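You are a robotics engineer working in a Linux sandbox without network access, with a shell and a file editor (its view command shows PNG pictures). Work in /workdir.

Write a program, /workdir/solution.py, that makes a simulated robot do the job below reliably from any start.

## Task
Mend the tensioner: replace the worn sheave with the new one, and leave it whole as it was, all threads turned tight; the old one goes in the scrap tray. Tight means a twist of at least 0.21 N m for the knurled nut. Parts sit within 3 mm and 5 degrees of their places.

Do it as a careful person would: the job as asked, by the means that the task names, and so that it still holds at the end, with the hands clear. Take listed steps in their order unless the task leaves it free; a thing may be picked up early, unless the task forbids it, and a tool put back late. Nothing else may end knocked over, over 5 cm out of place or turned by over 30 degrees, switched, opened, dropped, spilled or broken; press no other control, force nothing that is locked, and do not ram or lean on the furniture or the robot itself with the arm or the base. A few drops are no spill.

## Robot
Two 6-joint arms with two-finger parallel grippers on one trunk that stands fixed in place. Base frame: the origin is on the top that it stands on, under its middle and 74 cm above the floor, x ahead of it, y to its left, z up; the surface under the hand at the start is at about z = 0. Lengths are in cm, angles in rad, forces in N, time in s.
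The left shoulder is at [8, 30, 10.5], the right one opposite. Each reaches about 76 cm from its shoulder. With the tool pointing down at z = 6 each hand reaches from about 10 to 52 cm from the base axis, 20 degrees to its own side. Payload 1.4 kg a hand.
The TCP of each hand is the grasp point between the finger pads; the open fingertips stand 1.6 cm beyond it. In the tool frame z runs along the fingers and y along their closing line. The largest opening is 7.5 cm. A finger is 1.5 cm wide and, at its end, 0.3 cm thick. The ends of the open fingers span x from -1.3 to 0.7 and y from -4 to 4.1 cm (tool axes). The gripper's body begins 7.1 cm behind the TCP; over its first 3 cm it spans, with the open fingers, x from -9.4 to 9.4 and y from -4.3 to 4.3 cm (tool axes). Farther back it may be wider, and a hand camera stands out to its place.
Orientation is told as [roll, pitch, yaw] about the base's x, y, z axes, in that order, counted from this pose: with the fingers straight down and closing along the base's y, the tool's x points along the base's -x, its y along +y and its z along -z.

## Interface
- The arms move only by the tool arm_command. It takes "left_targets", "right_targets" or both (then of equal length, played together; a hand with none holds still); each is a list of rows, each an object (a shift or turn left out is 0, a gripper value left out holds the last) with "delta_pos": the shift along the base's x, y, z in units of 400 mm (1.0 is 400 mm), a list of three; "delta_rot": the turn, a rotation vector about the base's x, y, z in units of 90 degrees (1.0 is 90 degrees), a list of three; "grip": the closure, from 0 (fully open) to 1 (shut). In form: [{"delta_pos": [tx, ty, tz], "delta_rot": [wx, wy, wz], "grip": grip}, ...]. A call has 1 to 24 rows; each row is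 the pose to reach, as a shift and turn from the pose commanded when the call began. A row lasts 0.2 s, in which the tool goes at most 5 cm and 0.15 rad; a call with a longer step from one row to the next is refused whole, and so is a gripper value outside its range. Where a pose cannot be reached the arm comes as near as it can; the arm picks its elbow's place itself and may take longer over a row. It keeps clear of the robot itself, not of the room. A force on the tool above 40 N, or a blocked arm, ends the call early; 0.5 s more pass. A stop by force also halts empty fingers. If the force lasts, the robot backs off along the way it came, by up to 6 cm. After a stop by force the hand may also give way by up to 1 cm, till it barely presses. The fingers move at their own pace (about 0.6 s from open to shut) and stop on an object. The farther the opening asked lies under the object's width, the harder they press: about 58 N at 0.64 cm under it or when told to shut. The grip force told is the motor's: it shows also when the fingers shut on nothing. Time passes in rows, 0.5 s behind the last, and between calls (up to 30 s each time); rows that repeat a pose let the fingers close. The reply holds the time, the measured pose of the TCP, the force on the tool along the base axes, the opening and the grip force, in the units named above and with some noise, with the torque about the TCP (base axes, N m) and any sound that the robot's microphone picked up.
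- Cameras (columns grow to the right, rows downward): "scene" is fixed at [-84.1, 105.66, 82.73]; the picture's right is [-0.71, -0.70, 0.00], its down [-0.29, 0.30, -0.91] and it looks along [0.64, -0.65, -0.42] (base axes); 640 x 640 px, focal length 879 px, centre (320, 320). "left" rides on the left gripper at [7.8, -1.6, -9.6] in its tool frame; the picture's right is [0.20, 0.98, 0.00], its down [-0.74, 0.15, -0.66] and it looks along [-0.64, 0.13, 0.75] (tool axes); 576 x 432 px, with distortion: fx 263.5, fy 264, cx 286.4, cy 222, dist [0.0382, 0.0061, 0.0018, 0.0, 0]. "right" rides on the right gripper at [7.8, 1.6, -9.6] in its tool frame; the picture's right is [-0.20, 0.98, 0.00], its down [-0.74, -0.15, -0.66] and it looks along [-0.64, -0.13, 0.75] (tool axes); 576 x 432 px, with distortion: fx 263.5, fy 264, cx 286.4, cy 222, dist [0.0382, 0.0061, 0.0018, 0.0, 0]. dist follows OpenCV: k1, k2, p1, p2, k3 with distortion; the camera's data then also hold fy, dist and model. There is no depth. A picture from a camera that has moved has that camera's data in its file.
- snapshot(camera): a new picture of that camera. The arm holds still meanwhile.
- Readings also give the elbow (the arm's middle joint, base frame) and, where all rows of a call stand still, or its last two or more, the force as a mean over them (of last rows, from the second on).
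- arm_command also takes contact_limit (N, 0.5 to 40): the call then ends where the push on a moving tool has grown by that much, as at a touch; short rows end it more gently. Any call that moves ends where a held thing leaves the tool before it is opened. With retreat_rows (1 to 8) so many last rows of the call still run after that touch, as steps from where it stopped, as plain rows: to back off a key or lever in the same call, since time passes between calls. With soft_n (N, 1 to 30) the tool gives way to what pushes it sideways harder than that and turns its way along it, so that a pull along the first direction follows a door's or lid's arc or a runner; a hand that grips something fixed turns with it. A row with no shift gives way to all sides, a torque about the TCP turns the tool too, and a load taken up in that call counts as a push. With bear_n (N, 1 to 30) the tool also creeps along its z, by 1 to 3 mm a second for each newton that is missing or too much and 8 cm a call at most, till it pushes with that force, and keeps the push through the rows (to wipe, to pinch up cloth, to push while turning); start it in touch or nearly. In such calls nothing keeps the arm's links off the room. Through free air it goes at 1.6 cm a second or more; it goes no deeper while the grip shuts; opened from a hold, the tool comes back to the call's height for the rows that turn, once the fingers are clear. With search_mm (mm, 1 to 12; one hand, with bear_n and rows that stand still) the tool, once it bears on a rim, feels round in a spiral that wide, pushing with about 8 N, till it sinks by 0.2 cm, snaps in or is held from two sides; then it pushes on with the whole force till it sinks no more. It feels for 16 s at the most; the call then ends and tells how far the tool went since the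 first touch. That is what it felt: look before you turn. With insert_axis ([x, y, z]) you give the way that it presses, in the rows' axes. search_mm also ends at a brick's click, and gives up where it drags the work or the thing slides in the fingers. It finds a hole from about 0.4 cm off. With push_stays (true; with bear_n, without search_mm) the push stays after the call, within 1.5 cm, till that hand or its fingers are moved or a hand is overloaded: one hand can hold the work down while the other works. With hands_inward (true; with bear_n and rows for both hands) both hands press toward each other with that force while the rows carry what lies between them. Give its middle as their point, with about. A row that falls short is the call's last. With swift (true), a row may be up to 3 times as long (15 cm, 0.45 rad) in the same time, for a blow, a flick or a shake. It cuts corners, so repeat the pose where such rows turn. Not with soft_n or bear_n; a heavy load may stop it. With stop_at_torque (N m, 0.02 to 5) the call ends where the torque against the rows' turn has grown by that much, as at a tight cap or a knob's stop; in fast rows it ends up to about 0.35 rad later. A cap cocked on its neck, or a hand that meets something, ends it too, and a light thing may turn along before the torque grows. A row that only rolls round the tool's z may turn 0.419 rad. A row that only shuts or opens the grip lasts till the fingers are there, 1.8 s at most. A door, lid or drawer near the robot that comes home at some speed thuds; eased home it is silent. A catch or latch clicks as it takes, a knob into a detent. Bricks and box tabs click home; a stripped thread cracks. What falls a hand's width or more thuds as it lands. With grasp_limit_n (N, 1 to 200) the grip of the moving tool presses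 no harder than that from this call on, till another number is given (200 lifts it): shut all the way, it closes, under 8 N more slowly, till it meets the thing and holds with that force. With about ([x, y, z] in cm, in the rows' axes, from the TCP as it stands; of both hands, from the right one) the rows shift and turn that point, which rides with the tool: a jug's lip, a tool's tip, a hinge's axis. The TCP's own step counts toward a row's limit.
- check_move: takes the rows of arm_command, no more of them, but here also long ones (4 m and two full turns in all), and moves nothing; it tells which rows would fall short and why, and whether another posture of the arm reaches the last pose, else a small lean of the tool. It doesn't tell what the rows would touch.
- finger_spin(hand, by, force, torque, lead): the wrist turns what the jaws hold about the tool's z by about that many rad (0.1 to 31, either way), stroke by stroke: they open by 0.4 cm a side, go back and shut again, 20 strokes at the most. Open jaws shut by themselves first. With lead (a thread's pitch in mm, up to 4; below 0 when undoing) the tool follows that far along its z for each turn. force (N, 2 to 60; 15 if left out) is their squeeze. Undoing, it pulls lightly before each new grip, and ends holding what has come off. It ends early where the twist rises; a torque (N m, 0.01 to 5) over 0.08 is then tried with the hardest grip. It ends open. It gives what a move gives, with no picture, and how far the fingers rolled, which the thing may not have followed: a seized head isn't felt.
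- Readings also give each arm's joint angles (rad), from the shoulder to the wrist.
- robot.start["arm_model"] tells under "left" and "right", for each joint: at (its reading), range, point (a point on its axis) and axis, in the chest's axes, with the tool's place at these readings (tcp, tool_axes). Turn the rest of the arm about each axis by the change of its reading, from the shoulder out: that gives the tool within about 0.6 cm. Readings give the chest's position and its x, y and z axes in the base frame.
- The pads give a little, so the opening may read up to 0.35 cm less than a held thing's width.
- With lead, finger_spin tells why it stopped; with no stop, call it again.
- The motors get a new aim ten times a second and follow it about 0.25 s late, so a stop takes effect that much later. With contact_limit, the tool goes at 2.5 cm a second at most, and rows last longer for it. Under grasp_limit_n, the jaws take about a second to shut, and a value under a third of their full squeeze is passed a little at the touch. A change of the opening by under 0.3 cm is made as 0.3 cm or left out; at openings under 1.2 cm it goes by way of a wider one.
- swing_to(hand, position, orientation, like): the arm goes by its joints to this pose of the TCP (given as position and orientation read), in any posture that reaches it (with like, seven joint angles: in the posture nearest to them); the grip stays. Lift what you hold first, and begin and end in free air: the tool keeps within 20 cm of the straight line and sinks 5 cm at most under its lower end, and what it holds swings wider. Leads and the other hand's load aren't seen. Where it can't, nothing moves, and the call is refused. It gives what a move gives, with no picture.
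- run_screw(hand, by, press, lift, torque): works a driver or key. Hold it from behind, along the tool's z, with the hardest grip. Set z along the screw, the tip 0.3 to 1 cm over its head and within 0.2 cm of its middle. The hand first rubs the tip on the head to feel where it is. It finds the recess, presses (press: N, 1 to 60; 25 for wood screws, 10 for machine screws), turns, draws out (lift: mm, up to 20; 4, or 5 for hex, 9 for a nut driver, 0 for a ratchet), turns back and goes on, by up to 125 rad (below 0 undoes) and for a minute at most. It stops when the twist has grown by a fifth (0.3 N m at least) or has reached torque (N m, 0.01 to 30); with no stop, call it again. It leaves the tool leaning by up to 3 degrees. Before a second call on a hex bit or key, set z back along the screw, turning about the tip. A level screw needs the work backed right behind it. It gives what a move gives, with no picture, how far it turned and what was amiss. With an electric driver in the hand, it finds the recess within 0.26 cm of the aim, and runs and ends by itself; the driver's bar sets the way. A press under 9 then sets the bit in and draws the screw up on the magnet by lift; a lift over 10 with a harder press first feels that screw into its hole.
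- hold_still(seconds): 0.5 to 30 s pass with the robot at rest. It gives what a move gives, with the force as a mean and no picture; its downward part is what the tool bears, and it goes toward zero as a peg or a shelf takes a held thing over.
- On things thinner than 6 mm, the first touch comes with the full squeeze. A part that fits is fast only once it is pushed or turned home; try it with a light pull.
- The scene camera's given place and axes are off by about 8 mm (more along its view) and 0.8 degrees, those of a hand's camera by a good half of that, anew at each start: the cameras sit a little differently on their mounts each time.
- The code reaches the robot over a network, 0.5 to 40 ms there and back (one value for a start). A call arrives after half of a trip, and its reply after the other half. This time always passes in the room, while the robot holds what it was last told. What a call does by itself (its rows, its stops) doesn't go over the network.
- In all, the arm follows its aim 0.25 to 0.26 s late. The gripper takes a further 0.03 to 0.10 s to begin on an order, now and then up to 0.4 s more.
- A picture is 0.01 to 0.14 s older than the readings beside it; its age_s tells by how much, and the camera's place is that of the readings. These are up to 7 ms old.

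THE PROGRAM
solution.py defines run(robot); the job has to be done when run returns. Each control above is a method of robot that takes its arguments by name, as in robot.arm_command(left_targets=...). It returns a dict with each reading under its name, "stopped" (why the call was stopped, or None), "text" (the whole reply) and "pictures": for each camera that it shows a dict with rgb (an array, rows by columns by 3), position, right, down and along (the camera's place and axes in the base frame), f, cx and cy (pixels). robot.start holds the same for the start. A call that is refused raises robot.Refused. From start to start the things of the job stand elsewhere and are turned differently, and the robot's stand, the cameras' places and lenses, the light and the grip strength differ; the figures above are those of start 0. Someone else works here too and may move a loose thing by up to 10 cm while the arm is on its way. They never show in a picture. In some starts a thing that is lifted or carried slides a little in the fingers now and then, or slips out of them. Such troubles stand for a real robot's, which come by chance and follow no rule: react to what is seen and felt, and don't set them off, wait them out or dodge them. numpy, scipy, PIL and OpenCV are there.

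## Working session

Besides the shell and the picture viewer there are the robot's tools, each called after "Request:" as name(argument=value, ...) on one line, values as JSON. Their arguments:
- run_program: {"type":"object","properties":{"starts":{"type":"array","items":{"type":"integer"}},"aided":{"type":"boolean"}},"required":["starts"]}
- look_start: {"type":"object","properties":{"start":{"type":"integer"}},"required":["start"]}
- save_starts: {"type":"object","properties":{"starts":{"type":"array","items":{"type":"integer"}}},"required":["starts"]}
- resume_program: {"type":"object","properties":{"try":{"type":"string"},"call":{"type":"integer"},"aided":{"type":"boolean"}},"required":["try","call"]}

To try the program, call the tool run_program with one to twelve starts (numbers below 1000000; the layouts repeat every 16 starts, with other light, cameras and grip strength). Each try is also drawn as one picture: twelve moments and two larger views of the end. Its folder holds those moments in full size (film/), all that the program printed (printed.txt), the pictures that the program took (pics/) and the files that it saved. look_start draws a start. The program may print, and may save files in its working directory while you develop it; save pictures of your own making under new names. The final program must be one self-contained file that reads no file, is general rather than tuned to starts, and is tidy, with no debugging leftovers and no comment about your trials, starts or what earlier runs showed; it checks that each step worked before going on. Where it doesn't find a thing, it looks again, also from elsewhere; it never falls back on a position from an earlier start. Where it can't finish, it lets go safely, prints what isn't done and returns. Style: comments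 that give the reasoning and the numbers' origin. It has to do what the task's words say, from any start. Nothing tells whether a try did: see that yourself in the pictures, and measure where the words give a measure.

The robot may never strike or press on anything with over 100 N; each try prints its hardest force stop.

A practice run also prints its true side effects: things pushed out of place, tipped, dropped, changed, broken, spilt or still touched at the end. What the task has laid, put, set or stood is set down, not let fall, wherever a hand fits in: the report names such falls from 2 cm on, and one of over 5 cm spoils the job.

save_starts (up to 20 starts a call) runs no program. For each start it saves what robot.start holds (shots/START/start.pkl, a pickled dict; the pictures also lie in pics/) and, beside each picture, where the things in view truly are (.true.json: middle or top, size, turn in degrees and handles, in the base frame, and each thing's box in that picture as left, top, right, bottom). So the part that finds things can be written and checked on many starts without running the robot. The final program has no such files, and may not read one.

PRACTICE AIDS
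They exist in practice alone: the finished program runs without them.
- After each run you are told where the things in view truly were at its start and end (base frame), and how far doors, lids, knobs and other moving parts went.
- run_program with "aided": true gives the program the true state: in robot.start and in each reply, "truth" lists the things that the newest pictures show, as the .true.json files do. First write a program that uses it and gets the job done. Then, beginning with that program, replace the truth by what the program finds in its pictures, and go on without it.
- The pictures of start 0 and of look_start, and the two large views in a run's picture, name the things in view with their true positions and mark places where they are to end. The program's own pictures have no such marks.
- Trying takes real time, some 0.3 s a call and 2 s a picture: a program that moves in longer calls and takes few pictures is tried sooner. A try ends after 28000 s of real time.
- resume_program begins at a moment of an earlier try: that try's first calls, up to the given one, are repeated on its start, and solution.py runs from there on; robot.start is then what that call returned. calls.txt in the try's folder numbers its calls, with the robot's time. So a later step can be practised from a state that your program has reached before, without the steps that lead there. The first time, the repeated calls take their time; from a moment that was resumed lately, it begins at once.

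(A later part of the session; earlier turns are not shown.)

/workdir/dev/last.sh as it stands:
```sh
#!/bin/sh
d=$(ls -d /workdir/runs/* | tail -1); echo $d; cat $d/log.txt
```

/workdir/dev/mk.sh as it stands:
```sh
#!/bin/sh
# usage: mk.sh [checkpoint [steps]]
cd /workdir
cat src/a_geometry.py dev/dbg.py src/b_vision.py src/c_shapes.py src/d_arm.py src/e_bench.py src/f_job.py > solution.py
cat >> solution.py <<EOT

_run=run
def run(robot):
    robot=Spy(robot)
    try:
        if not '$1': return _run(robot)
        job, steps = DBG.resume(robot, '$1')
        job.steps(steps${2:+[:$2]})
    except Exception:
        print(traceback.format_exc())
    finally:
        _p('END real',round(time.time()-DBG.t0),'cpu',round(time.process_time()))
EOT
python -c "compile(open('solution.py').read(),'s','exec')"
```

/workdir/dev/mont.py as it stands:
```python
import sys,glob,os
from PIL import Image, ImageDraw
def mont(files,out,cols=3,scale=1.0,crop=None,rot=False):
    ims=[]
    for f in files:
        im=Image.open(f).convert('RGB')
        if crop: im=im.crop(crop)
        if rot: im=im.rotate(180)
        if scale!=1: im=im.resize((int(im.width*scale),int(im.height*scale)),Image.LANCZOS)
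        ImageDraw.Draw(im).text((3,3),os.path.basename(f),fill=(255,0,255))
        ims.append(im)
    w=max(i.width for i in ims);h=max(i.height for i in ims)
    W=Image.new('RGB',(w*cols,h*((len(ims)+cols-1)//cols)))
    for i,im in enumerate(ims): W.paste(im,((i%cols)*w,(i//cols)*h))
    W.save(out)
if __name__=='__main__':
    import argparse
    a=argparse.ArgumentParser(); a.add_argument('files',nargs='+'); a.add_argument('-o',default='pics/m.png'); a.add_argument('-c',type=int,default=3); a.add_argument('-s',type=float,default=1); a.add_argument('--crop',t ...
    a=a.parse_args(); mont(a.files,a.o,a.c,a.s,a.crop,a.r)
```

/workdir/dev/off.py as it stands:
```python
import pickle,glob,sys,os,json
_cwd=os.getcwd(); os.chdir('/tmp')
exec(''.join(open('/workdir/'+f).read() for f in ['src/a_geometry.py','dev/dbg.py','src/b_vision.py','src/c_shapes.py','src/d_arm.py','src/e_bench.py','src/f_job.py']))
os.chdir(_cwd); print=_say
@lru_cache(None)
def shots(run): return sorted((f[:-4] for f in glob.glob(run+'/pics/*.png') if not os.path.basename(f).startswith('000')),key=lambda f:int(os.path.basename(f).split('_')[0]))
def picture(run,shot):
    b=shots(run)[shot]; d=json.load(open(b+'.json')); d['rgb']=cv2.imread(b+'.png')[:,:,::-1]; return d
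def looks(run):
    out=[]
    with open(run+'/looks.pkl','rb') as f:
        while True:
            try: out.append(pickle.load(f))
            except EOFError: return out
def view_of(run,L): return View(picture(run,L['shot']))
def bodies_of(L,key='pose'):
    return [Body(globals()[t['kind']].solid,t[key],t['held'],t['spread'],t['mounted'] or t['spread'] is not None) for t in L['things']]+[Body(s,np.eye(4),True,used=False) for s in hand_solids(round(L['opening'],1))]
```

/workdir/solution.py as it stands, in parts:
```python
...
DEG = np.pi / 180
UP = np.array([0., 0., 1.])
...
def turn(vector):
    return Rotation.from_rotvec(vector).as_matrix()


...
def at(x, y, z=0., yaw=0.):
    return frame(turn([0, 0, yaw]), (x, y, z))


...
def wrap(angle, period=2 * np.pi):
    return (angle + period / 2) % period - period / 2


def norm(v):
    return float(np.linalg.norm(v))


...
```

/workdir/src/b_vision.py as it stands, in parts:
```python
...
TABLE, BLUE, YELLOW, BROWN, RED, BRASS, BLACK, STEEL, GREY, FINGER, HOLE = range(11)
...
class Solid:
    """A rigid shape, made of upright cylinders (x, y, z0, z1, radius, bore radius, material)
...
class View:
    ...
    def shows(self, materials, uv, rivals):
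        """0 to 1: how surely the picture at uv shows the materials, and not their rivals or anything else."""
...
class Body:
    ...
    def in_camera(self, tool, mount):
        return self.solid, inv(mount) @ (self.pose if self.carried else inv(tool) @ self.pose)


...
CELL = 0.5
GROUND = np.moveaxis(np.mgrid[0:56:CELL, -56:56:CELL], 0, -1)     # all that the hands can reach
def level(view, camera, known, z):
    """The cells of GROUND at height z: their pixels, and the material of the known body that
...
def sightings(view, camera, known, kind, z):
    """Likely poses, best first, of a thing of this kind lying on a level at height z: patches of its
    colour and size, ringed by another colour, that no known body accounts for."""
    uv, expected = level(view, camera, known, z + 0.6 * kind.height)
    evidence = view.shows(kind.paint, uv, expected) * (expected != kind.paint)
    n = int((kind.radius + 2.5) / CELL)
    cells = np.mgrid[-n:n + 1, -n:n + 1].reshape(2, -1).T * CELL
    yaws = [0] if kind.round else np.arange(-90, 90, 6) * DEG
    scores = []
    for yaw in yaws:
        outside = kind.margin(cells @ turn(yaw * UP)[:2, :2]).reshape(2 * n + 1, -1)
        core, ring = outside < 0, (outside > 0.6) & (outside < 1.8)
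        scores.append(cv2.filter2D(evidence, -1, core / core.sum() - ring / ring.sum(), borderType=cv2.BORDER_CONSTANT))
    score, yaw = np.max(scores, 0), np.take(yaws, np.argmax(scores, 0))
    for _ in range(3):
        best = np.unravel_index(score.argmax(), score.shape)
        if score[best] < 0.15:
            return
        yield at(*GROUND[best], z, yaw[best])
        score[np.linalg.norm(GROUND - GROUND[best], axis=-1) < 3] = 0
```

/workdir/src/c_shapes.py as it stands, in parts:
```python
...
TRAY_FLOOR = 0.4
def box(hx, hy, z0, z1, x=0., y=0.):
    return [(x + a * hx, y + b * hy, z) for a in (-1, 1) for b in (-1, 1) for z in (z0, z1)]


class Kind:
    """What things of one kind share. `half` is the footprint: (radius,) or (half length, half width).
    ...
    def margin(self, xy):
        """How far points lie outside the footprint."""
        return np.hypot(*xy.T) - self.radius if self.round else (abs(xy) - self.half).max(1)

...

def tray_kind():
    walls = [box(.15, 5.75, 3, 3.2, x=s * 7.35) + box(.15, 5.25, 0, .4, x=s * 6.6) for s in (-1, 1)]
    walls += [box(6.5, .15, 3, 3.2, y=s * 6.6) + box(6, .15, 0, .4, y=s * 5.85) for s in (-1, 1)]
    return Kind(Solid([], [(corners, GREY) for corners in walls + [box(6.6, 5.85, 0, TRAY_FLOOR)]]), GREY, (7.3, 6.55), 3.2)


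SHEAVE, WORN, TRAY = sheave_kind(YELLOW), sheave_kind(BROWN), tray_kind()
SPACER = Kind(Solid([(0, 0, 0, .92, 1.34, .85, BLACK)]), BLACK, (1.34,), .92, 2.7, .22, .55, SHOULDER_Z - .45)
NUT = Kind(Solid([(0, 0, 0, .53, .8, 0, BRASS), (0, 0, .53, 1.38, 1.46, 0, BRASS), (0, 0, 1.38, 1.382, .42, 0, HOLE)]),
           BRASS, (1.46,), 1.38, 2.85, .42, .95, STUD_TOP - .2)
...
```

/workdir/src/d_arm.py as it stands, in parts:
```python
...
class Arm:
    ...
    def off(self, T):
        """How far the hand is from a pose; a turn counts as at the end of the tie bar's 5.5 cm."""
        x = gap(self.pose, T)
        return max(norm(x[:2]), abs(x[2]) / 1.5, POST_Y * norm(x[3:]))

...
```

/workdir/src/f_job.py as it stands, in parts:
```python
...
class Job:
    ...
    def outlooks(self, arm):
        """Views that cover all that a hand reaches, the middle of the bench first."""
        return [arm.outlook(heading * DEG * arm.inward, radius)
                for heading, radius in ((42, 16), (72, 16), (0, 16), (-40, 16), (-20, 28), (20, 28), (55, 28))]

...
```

Request:
run_program(starts=[0], aided=true)

```text
start 0: the program ran to its end; ended at 93 s after 60 calls; force stops 0; side effects: none; picture: runs/023_start0/film.png
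truly, at the start (base frame, cm): sheave middle [25.5, 10.5, 3.0], turned -90.0 degrees; sheave middle [25.5, -0.5, 3.0], turned -90.0 degrees; sheave middle [25.5, 10.5, 6.3], turned -90.0 degrees; shaft spacer middle [25.5, 10.5, 8.0], turned -90.0 degrees; sheave middle [23.2, 32.9, 1.2], turned 83.0 degrees; shaft spacer middle [25.5, -0.5, 8.0], turned -90.0 degrees; tie bar middle [25.5, 5.0, 9.0], turned -90.0 degrees; knurled nut middle [25.5, 10.5, 10.2], turned -90.0 degrees; knurled nut middle [25.5, -0.5, 10.2], turned -90.0 degrees; worn sheave middle [25.5, -0.5, 6.3], turned -90.0 degrees; scrap top [21.2, -21.8, 0.4], turned -73.0 degrees; scrap tray middle [21.2, -21.8, 1.6], turned -73.0 degrees; repair clipboard middle [58.0, -43.0, 0.6], turned -99.0 degrees; tensioner leaflet middle [53.3, 1.0, 13.3], turned -78.0 degrees
truly, at the end (base frame, cm): sheave middle [25.5, 10.5, 3.0], turned -90.0 degrees; sheave middle [25.5, -0.5, 3.0], turned -90.0 degrees; sheave middle [25.5, 10.5, 6.3], turned -90.0 degrees; shaft spacer middle [25.5, 10.5, 8.0], turned -90.0 degrees; sheave middle [23.2, 32.9, 1.2], turned 83.0 degrees; shaft spacer middle [25.5, -0.5, 8.0], turned -90.0 degrees; tie bar middle [25.5, 5.0, 9.0], turned -90.0 degrees; knurled nut middle [25.5, 10.5, 10.2], turned -90.0 degrees; knurled nut middle [25.5, -0.5, 10.2], turned -90.0 degrees; worn sheave middle [25.5, -0.5, 6.3], turned -90.0 degrees; scrap top [21.2, -21.8, 0.4], turned -73.0 degrees; scrap tray middle [21.2, -21.8, 1.6], turned -73.0 degrees; tensioner leaflet middle [53.3, 1.0, 13.3], turned -78.0 degrees; repair clipboard middle [58.0, -43.0, 0.6], turned -99.0 degrees
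Given up: the scrap tray is nowhere to be seen. Not done: find the tensioner; mend it.
```

```bash
cd /workdir && dev/last.sh | grep -v '^   \[' | cut -c1-150 | head -70; python - <<'EOF'
exec(open('/workdir/dev/off.py').read())
run='/workdir/runs/023_start0'; Ls=looks(run)
ims=[]
for L in Ls:
    if L['arm']!='right' or len(ims)>=4 or L['n']<10: continue
    v=view_of(run,L); known=[b.in_camera(L['pose'],L['mount']) for b in bodies_of(L)]
    uv,ex=level(v,L['pose']@L['mount'],known,1.9)
    ev=v.shows(GREY,uv,ex)*(ex!=GREY)
    a=cv2.remap(v.rgb,uv.astype(np.float32),None,cv2.INTER_LINEAR)
    ims.append(np.hstack([np.clip(a[:,:,::-1]*190,0,255),np.dstack([ev*255]*3)]))
cv2.imwrite('/workdir/pics/m.png',cv2.resize(np.vstack(ims).astype(np.uint8),None,fx=2.5,fy=2.5))
EOF
```

```text
/workdir/runs/023_start0
      truth: sheave [25.5, 10.5, 3.0] y-90.0 t0; sheave [25.5, -0.5, 3.0] y-90.0 t0; sheave [25.5, 10.5, 6.3] y-90.0 t0; shaft spacer [25.5, 10.5, 8.0
  look 0 [6] r pos [ 16.63 -18.36  15.24] surprise [-1.41  0.84  0.17] [3.5 0.7 0.8] sd 1.68 8/77
  look 1 [6] r pos [ 18.1  -19.04  15.26] surprise [0.06 0.15 0.2 ] [ 0.6 -0.5  0.9] sd 1.84 3/43
  look 2 [6] r pos [ 22.49 -16.92  18.91] surprise [4.45 2.27 3.85] [13.3 -3.6  0.4] sd 0.97 30/175
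  look 3 [8] r pos [  9.23 -13.97  14.94] surprise [-1.59  1.04 -0.15] [ 1.6 -0.3 -1.7] sd 0.15 163/185
      truth: repair clipboard [58.0, -43.0, 0.6] y-99.0 t0
  look 4 [11] l pos [16.62 23.76 15.1 ] surprise [-1.26  4.48  0.1 ] [-1.  -2.1 -0.4] sd 0.06 236/270
  look 5 [13] l pos [15.74 16.82 15.01] surprise [-0.16 -0.73  0.07] [-1.2 -2.   0.9] sd 0.07 233/286
  spot 6 new sheave [24. 31.  0.] -> [23.26 32.82 -0.  ] yaw 12 27/37
  spot 7 scrap tray [ 25.5 -49.    0. ] -> [ 25.5 -49.    0. ] yaw -90 0/0
  spot 8 scrap tray [ 28.5 -49.    0. ] -> [ 28.5 -49.    0. ] yaw -90 0/0
  spot 9 scrap tray [ 48.5 -44.5   0. ] -> [ 48.5 -44.5   0. ] yaw -0 0/0
  look 10 [15] l pos [20.85 11.5  14.9 ] surprise [ 0.11  0.09 -0.11] [-0.1  0.  -0.1] sd 0.03 321/363
  spot 11 scrap tray [ 29. -49.   0.] -> [ 29. -49.   0.] yaw -90 0/0
  spot 12 scrap tray [ 32. -49.   0.] -> [ 32. -49.   0.] yaw -90 0/0
  spot 13 scrap tray [ 48. -25.   0.] -> [ 48. -25.   0.] yaw -0 0/20
  look 14 [17] l pos [17.88 19.16 15.07] surprise [-0.07 -0.03  0.02] [-0.1  0.  -0.3] sd 0.05 227/258
  spot 15 scrap tray [ 20. -19.   0.] -> [ 20.93 -21.44   0.  ] yaw -65 10/25
  spot 16 scrap tray [ 48.5 -20.5   0. ] -> [ 48.5 -20.5   0. ] yaw -84 0/13
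  spot 17 scrap tray [ 48.5 -23.5   0. ] -> [ 48.5 -23.5   0. ] yaw 0 0/5
  look 18 [19] l pos [10.75 14.75 14.9 ] surprise [-0.1  -0.13 -0.03] [ 0.2 -0.1 -0.2] sd 0.06 217/254
  spot 19 scrap tray [ 21.5 -17.5   0. ] -> [ 22.5  -19.42   0.  ] yaw 28 15/44
  spot 20 scrap tray [ 38. -24.   0.] -> [ 38. -24.   0.] yaw -54 0/10
  spot 21 scrap tray [ 37.5 -48.    0. ] -> [ 37.5 -48.    0. ] yaw -72 0/0
  look 22 [21] l pos [21.73 30.04 14.95] surprise [-0.08  0.06 -0.06] [-0.2  0.2 -0.1] sd 0.09 104/110
  spot 23 scrap tray [43.5 49.   0. ] -> [43.43 49.72  0.  ] yaw 19 22/52
  spot 24 scrap tray [49.  14.5  0. ] -> [49.38 13.45  0.  ] yaw -89 6/37
  spot 25 scrap tray [46.5 50.   0. ] -> [46.96 50.19  0.  ] yaw 14 4/41
  look 26 [24] r pos [18.25 -8.39 14.92] surprise [ 0.23  0.7  -0.2 ] [ 1.6 -0.6  5.3] sd 0.05 296/323
  spot 27 scrap tray [48. 49.  0.] -> [48. 49.  0.] yaw -0 0/0
  spot 28 scrap tray [48.5 35.   0. ] -> [48.5 35.   0. ] yaw -0 0/23
  spot 29 scrap tray [51.5 35.   0. ] -> [51.5 35.   0. ] yaw 66 0/21
  look 30 [26] r pos [21.82 -1.82 15.07] surprise [ 0.02 -0.05  0.  ] [-0.   0.   0.3] sd 0.03 361/381
  spot 31 scrap tray [48. 49.  0.] -> [48. 49.  0.] yaw -0 0/0
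  spot 32 scrap tray [50.  38.5  0. ] -> [50.  38.5  0. ] yaw -18 0/25
  spot 33 scrap tray [41. 46.  0.] -> [41. 46.  0.] yaw 60 0/13
  look 34 [28] r pos [ 17.81 -18.97  15.26] surprise [-0.21  0.19  0.14] [ 0.7 -0.2  0.2] sd 0.1 149/168
  spot 35 scrap tray [ 22.5 -22.    0. ] -> [ 22.01 -21.79  -0.  ] yaw -72 90/189
  spot 36 scrap tray [ 21.5 -19.    0. ] -> [ 21.56 -19.09   0.  ] yaw 19 20/187
  spot 37 scrap tray [ 23.5 -25.    0. ] -> [ 23.4  -24.66  -0.  ] yaw 18 18/159
  look 38 [30] r pos [ 10.9  -14.82  14.92] surprise [-0.09  0.04 -0.03] [-0.2  0.1  0. ] sd 0.08 159/180
  spot 39 scrap tray [ 22.5 -20.5   0. ] -> [ 21.93 -21.09  -0.  ] yaw 18 36/119
  spot 40 scrap tray [ 25.5 -20.    0. ] -> [ 24.57 -20.67  -0.  ] yaw -81 8/101
  spot 41 scrap tray [44.5 25.5  0. ] -> [44.5 25.5  0. ] yaw 84 0/0
  look 42 [32] r pos [ 22.19 -30.08  15.03] surprise [ 0.11 -0.09  0.07] [-0.  -0.3 -0.3] sd 0.23 15/16
  spot 43 scrap tray [ 23.  -21.5   0. ] -> [ 22.05 -21.81  -0.  ] yaw -72 76/134
  spot 44 scrap tray [ 24.  -24.5   0. ] -> [ 23.74 -24.05  -0.  ] yaw 76 7/142
  spot 45 scrap tray [ 25.5 -19.5   0. ] -> [ 23.47 -20.55   0.  ] yaw 91 14/129
       brown [-40.03  83.74 -45.92 -58.25]
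  look 46 [34] r pos [ 17.88 -19.51  14.93] surprise [-0.   -0.07  0.03] [ 0.1  0.  -0.1] sd 0.08 146/166
  spot 47 scrap tray [ 22.5 -21.5   0. ] -> [ 22.02 -21.78  -0.  ] yaw -72 84/195
  spot 48 scrap tray [ 23.  -24.5   0. ] -> [ 23.4  -24.65  -0.  ] yaw 18 19/178
  spot 49 scrap tray [ 21.5 -18.5   0. ] -> [ 21.2 -18.   -0. ] yaw 19 20/186
  look 50 [36] r pos [ 10.9  -14.8   14.86] surprise [-0.02 -0.04 -0.01] [-0.1  0.1 -0. ] sd 0.07 162/205
  spot 51 scrap tray [ 22.5 -20.5   0. ] -> [ 21.85 -21.12  -0.  ] yaw 18 41/114
  spot 52 scrap tray [ 25.5 -20.    0. ] -> [ 26.45 -20.61   0.  ] yaw -88 7/95
  spot 53 scrap tray [45. 26.  0.] -> [45. 26.  0.] yaw 84 0/0
  look 54 [38] r pos [ 22.16 -30.07  15.11] surprise [-0.01  0.01  0.  ] [-0.   0.   0.1] sd 0.2 17/17
  spot 55 scrap tray [ 23.  -21.5   0. ] -> [ 22.09 -21.84  -0.  ] yaw -72 74/133
  spot 56 scrap tray [ 24.  -24.5   0. ] -> [ 23.81 -23.53   0.  ] yaw 85 15/144
  spot 57 scrap tray [ 25.5 -19.5   0. ] -> [ 23.43 -20.73   0.  ] yaw 91 14/131
  look 58 [40] r pos [ 18.28 -40.13  15.03] surprise [0. 0. 0.] [0. 0. 0.] sd 0.31 0/0
  look 59 [42] r pos [ 32.13 -39.57  14.97] surprise [0. 0. 0.] [0. 0. 0.] sd 0.29 0/0
  look 60 [44] r pos [ 32.21 -20.68  15.  ] surprise [ 0.04 -0.15 -0.02] [-0.1 -0.1 -0.2] sd 0.1 86/87
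  spot 61 scrap tray [ 28.5 -20.5   0. ] -> [ 28.72 -20.04   0.  ] yaw 66 2/131
  spot 62 scrap tray [ 25.5 -21.5   0. ] -> [ 23.96 -21.26  -0.  ] yaw -70 14/94
  spot 63 scrap tray [ 31.5 -21.    0. ] -> [ 33.88 -20.07   0.  ] yaw 100 3/190
  look 64 [46] r pos [22.24 -7.12 15.17] surprise [ 0.08 -0.05 -0.  ] [ 0.   0.  -0.1] sd 0.03 304/330
  spot 65 scrap tray [48.5 48.5  0. ] -> [48.5 48.5  0. ] yaw -0 0/0
```

View /workdir/pics/m.png

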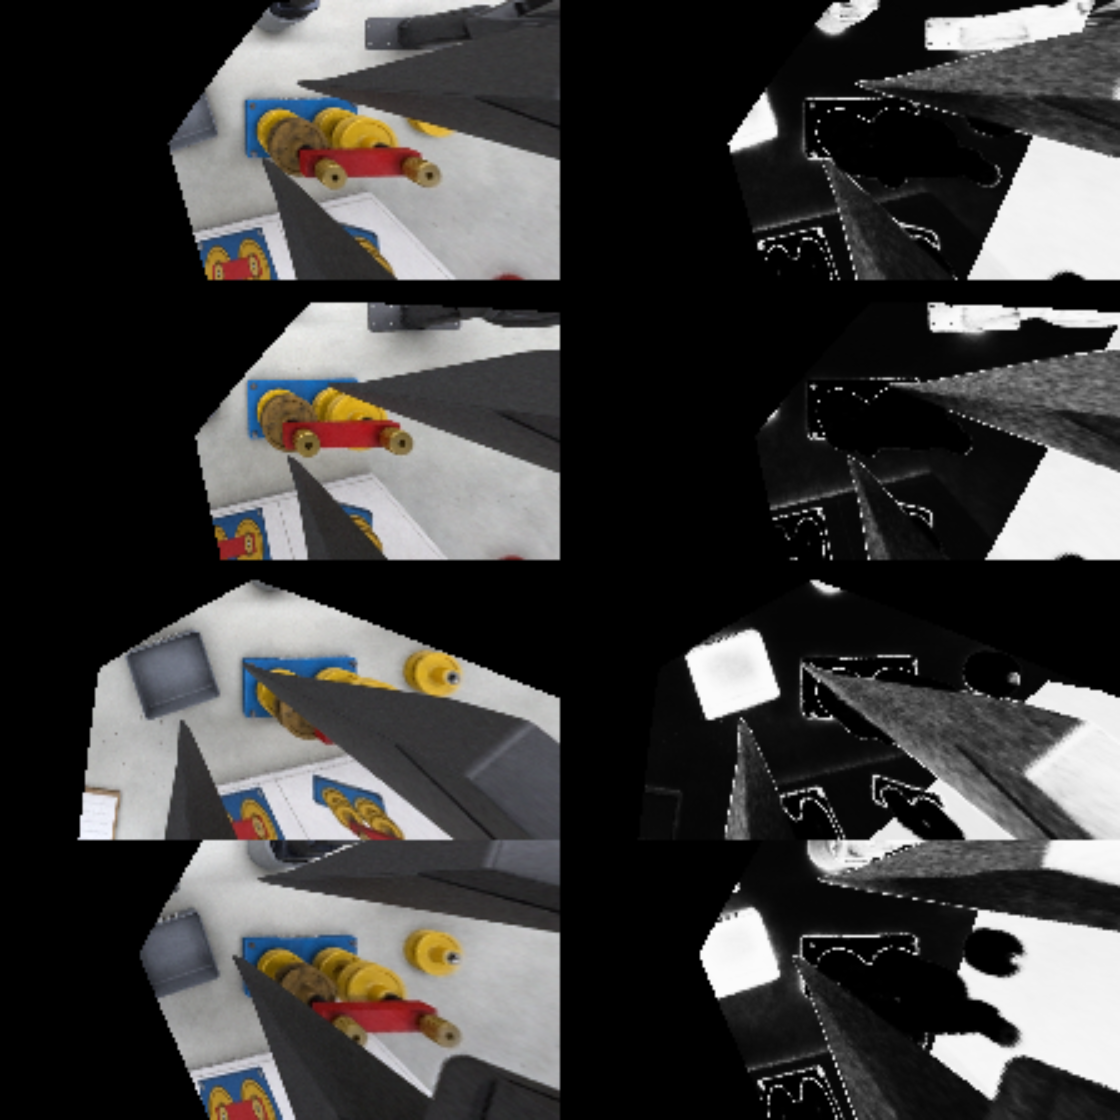

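```bash
cd /workdir && f=runs/023_start0/fit; python dev/mont.py $f/035_spot.jpg $f/043_spot.jpg $f/039_spot.jpg $f/000_r6.jpg -c 2 -o pics/m.png
```

```text
(no output)
```

View /workdir/pics/m.png

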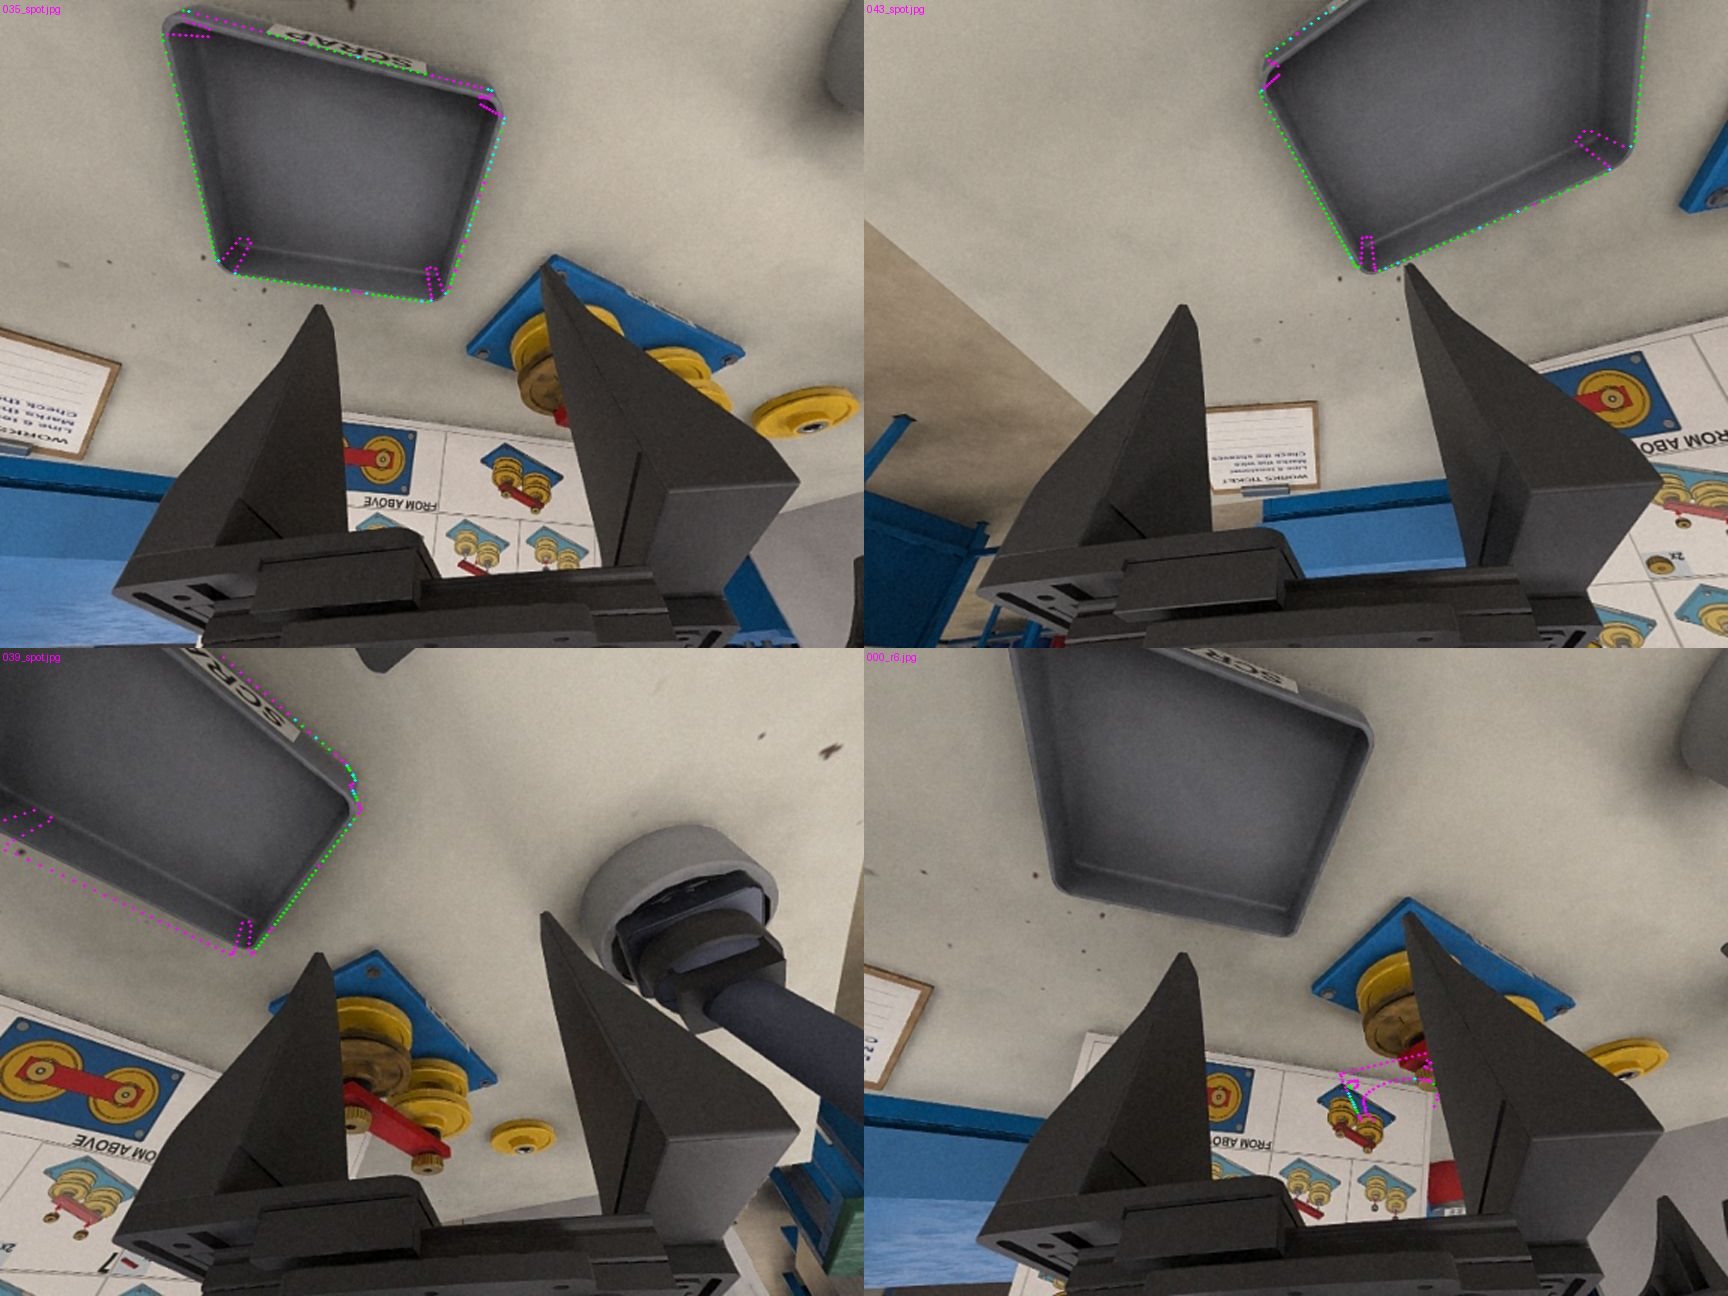

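```bash
cd /workdir && python - <<'EOF'
p='/workdir/src/c_shapes.py'
s=open(p).read()
a=s.index('def tray_kind'); b=s.index('SHEAVE, WORN, TRAY =')
s=s[:a]+'''def tray_kind():
    walls = [[(s * (7.5 - dx), t * (6.75 - dy), z) for dx, dy in cut for t in (-1, 1) for z in (0, 3.2)]
             for s in (-1, 1) for cut in [((0, .9), (.25, .25), (.5, .5))]]
    walls += [[(t * (7.5 - dx), s * (6.75 - dy), z) for dy, dx in cut for t in (-1, 1) for z in (0, 3.2)]
              for s in (-1, 1) for cut in [((0, .9), (.25, .25), (.5, .5))]]
    return Kind(Solid([], [(corners, GREY) for corners in walls + [box(7.1, 6.35, 0, TRAY_FLOOR)]]), GREY, (7.5, 6.75), 3.2)


'''+s[b:]
open(p,'w').write(s)
p='/workdir/src/b_vision.py'
s=open(p).read()
a=s.index('    evidence = view.shows(kind.paint'); 
s=s[:a]+'''    evidence = np.minimum(view.shows(kind.paint, uv, expected), view.shows(kind.paint, uv, TABLE))
    evidence *= (expected != kind.paint) & (expected != FINGER)
    n = int((kind.radius + 2.5) / CELL)
    cells = np.mgrid[-n:n + 1, -n:n + 1].reshape(2, -1).T * CELL
    yaws = np.arange(0, 1 if kind.round else 180, 6) * DEG
    score = []
    for yaw in yaws:
        outside = kind.margin(cells @ turn(yaw * UP)[:2, :2]).reshape(2 * n + 1, -1)
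        core, ring = outside < 0, (outside > 0.6) & (outside < 1.8)
        score.append(cv2.filter2D(evidence, -1, core / core.sum() - ring / ring.sum(), borderType=cv2.BORDER_CONSTANT))
    score = np.array(score)
    for _ in range(4):
        k, *cell = np.unravel_index(score.argmax(), score.shape)
        if score.max() < 0.2:
            return
        centre = GROUND[tuple(cell)]
        yield at(*centre, z, yaws[k])
        alike = abs(wrap(yaws - yaws[k], np.pi)) < 50 * DEG
        score[alike[:, None, None] & (np.linalg.norm(GROUND - centre, axis=-1) < kind.half.min() + 1.5)] = 0
'''
open(p,'w').write(s)
p='/workdir/src/f_job.py'
s=open(p).read()
s=s.replace("((42, 16), (72, 16), (0, 16), (-40, 16),","((68, 16), (28, 16), (-12, 16), (-50, 16),")
open(p,'w').write(s)
EOF
dev/mk.sh; cat >> solution.py <<'EOF'
Job.steps=lambda s,st: None
EOF
```

```text
(no output)
```

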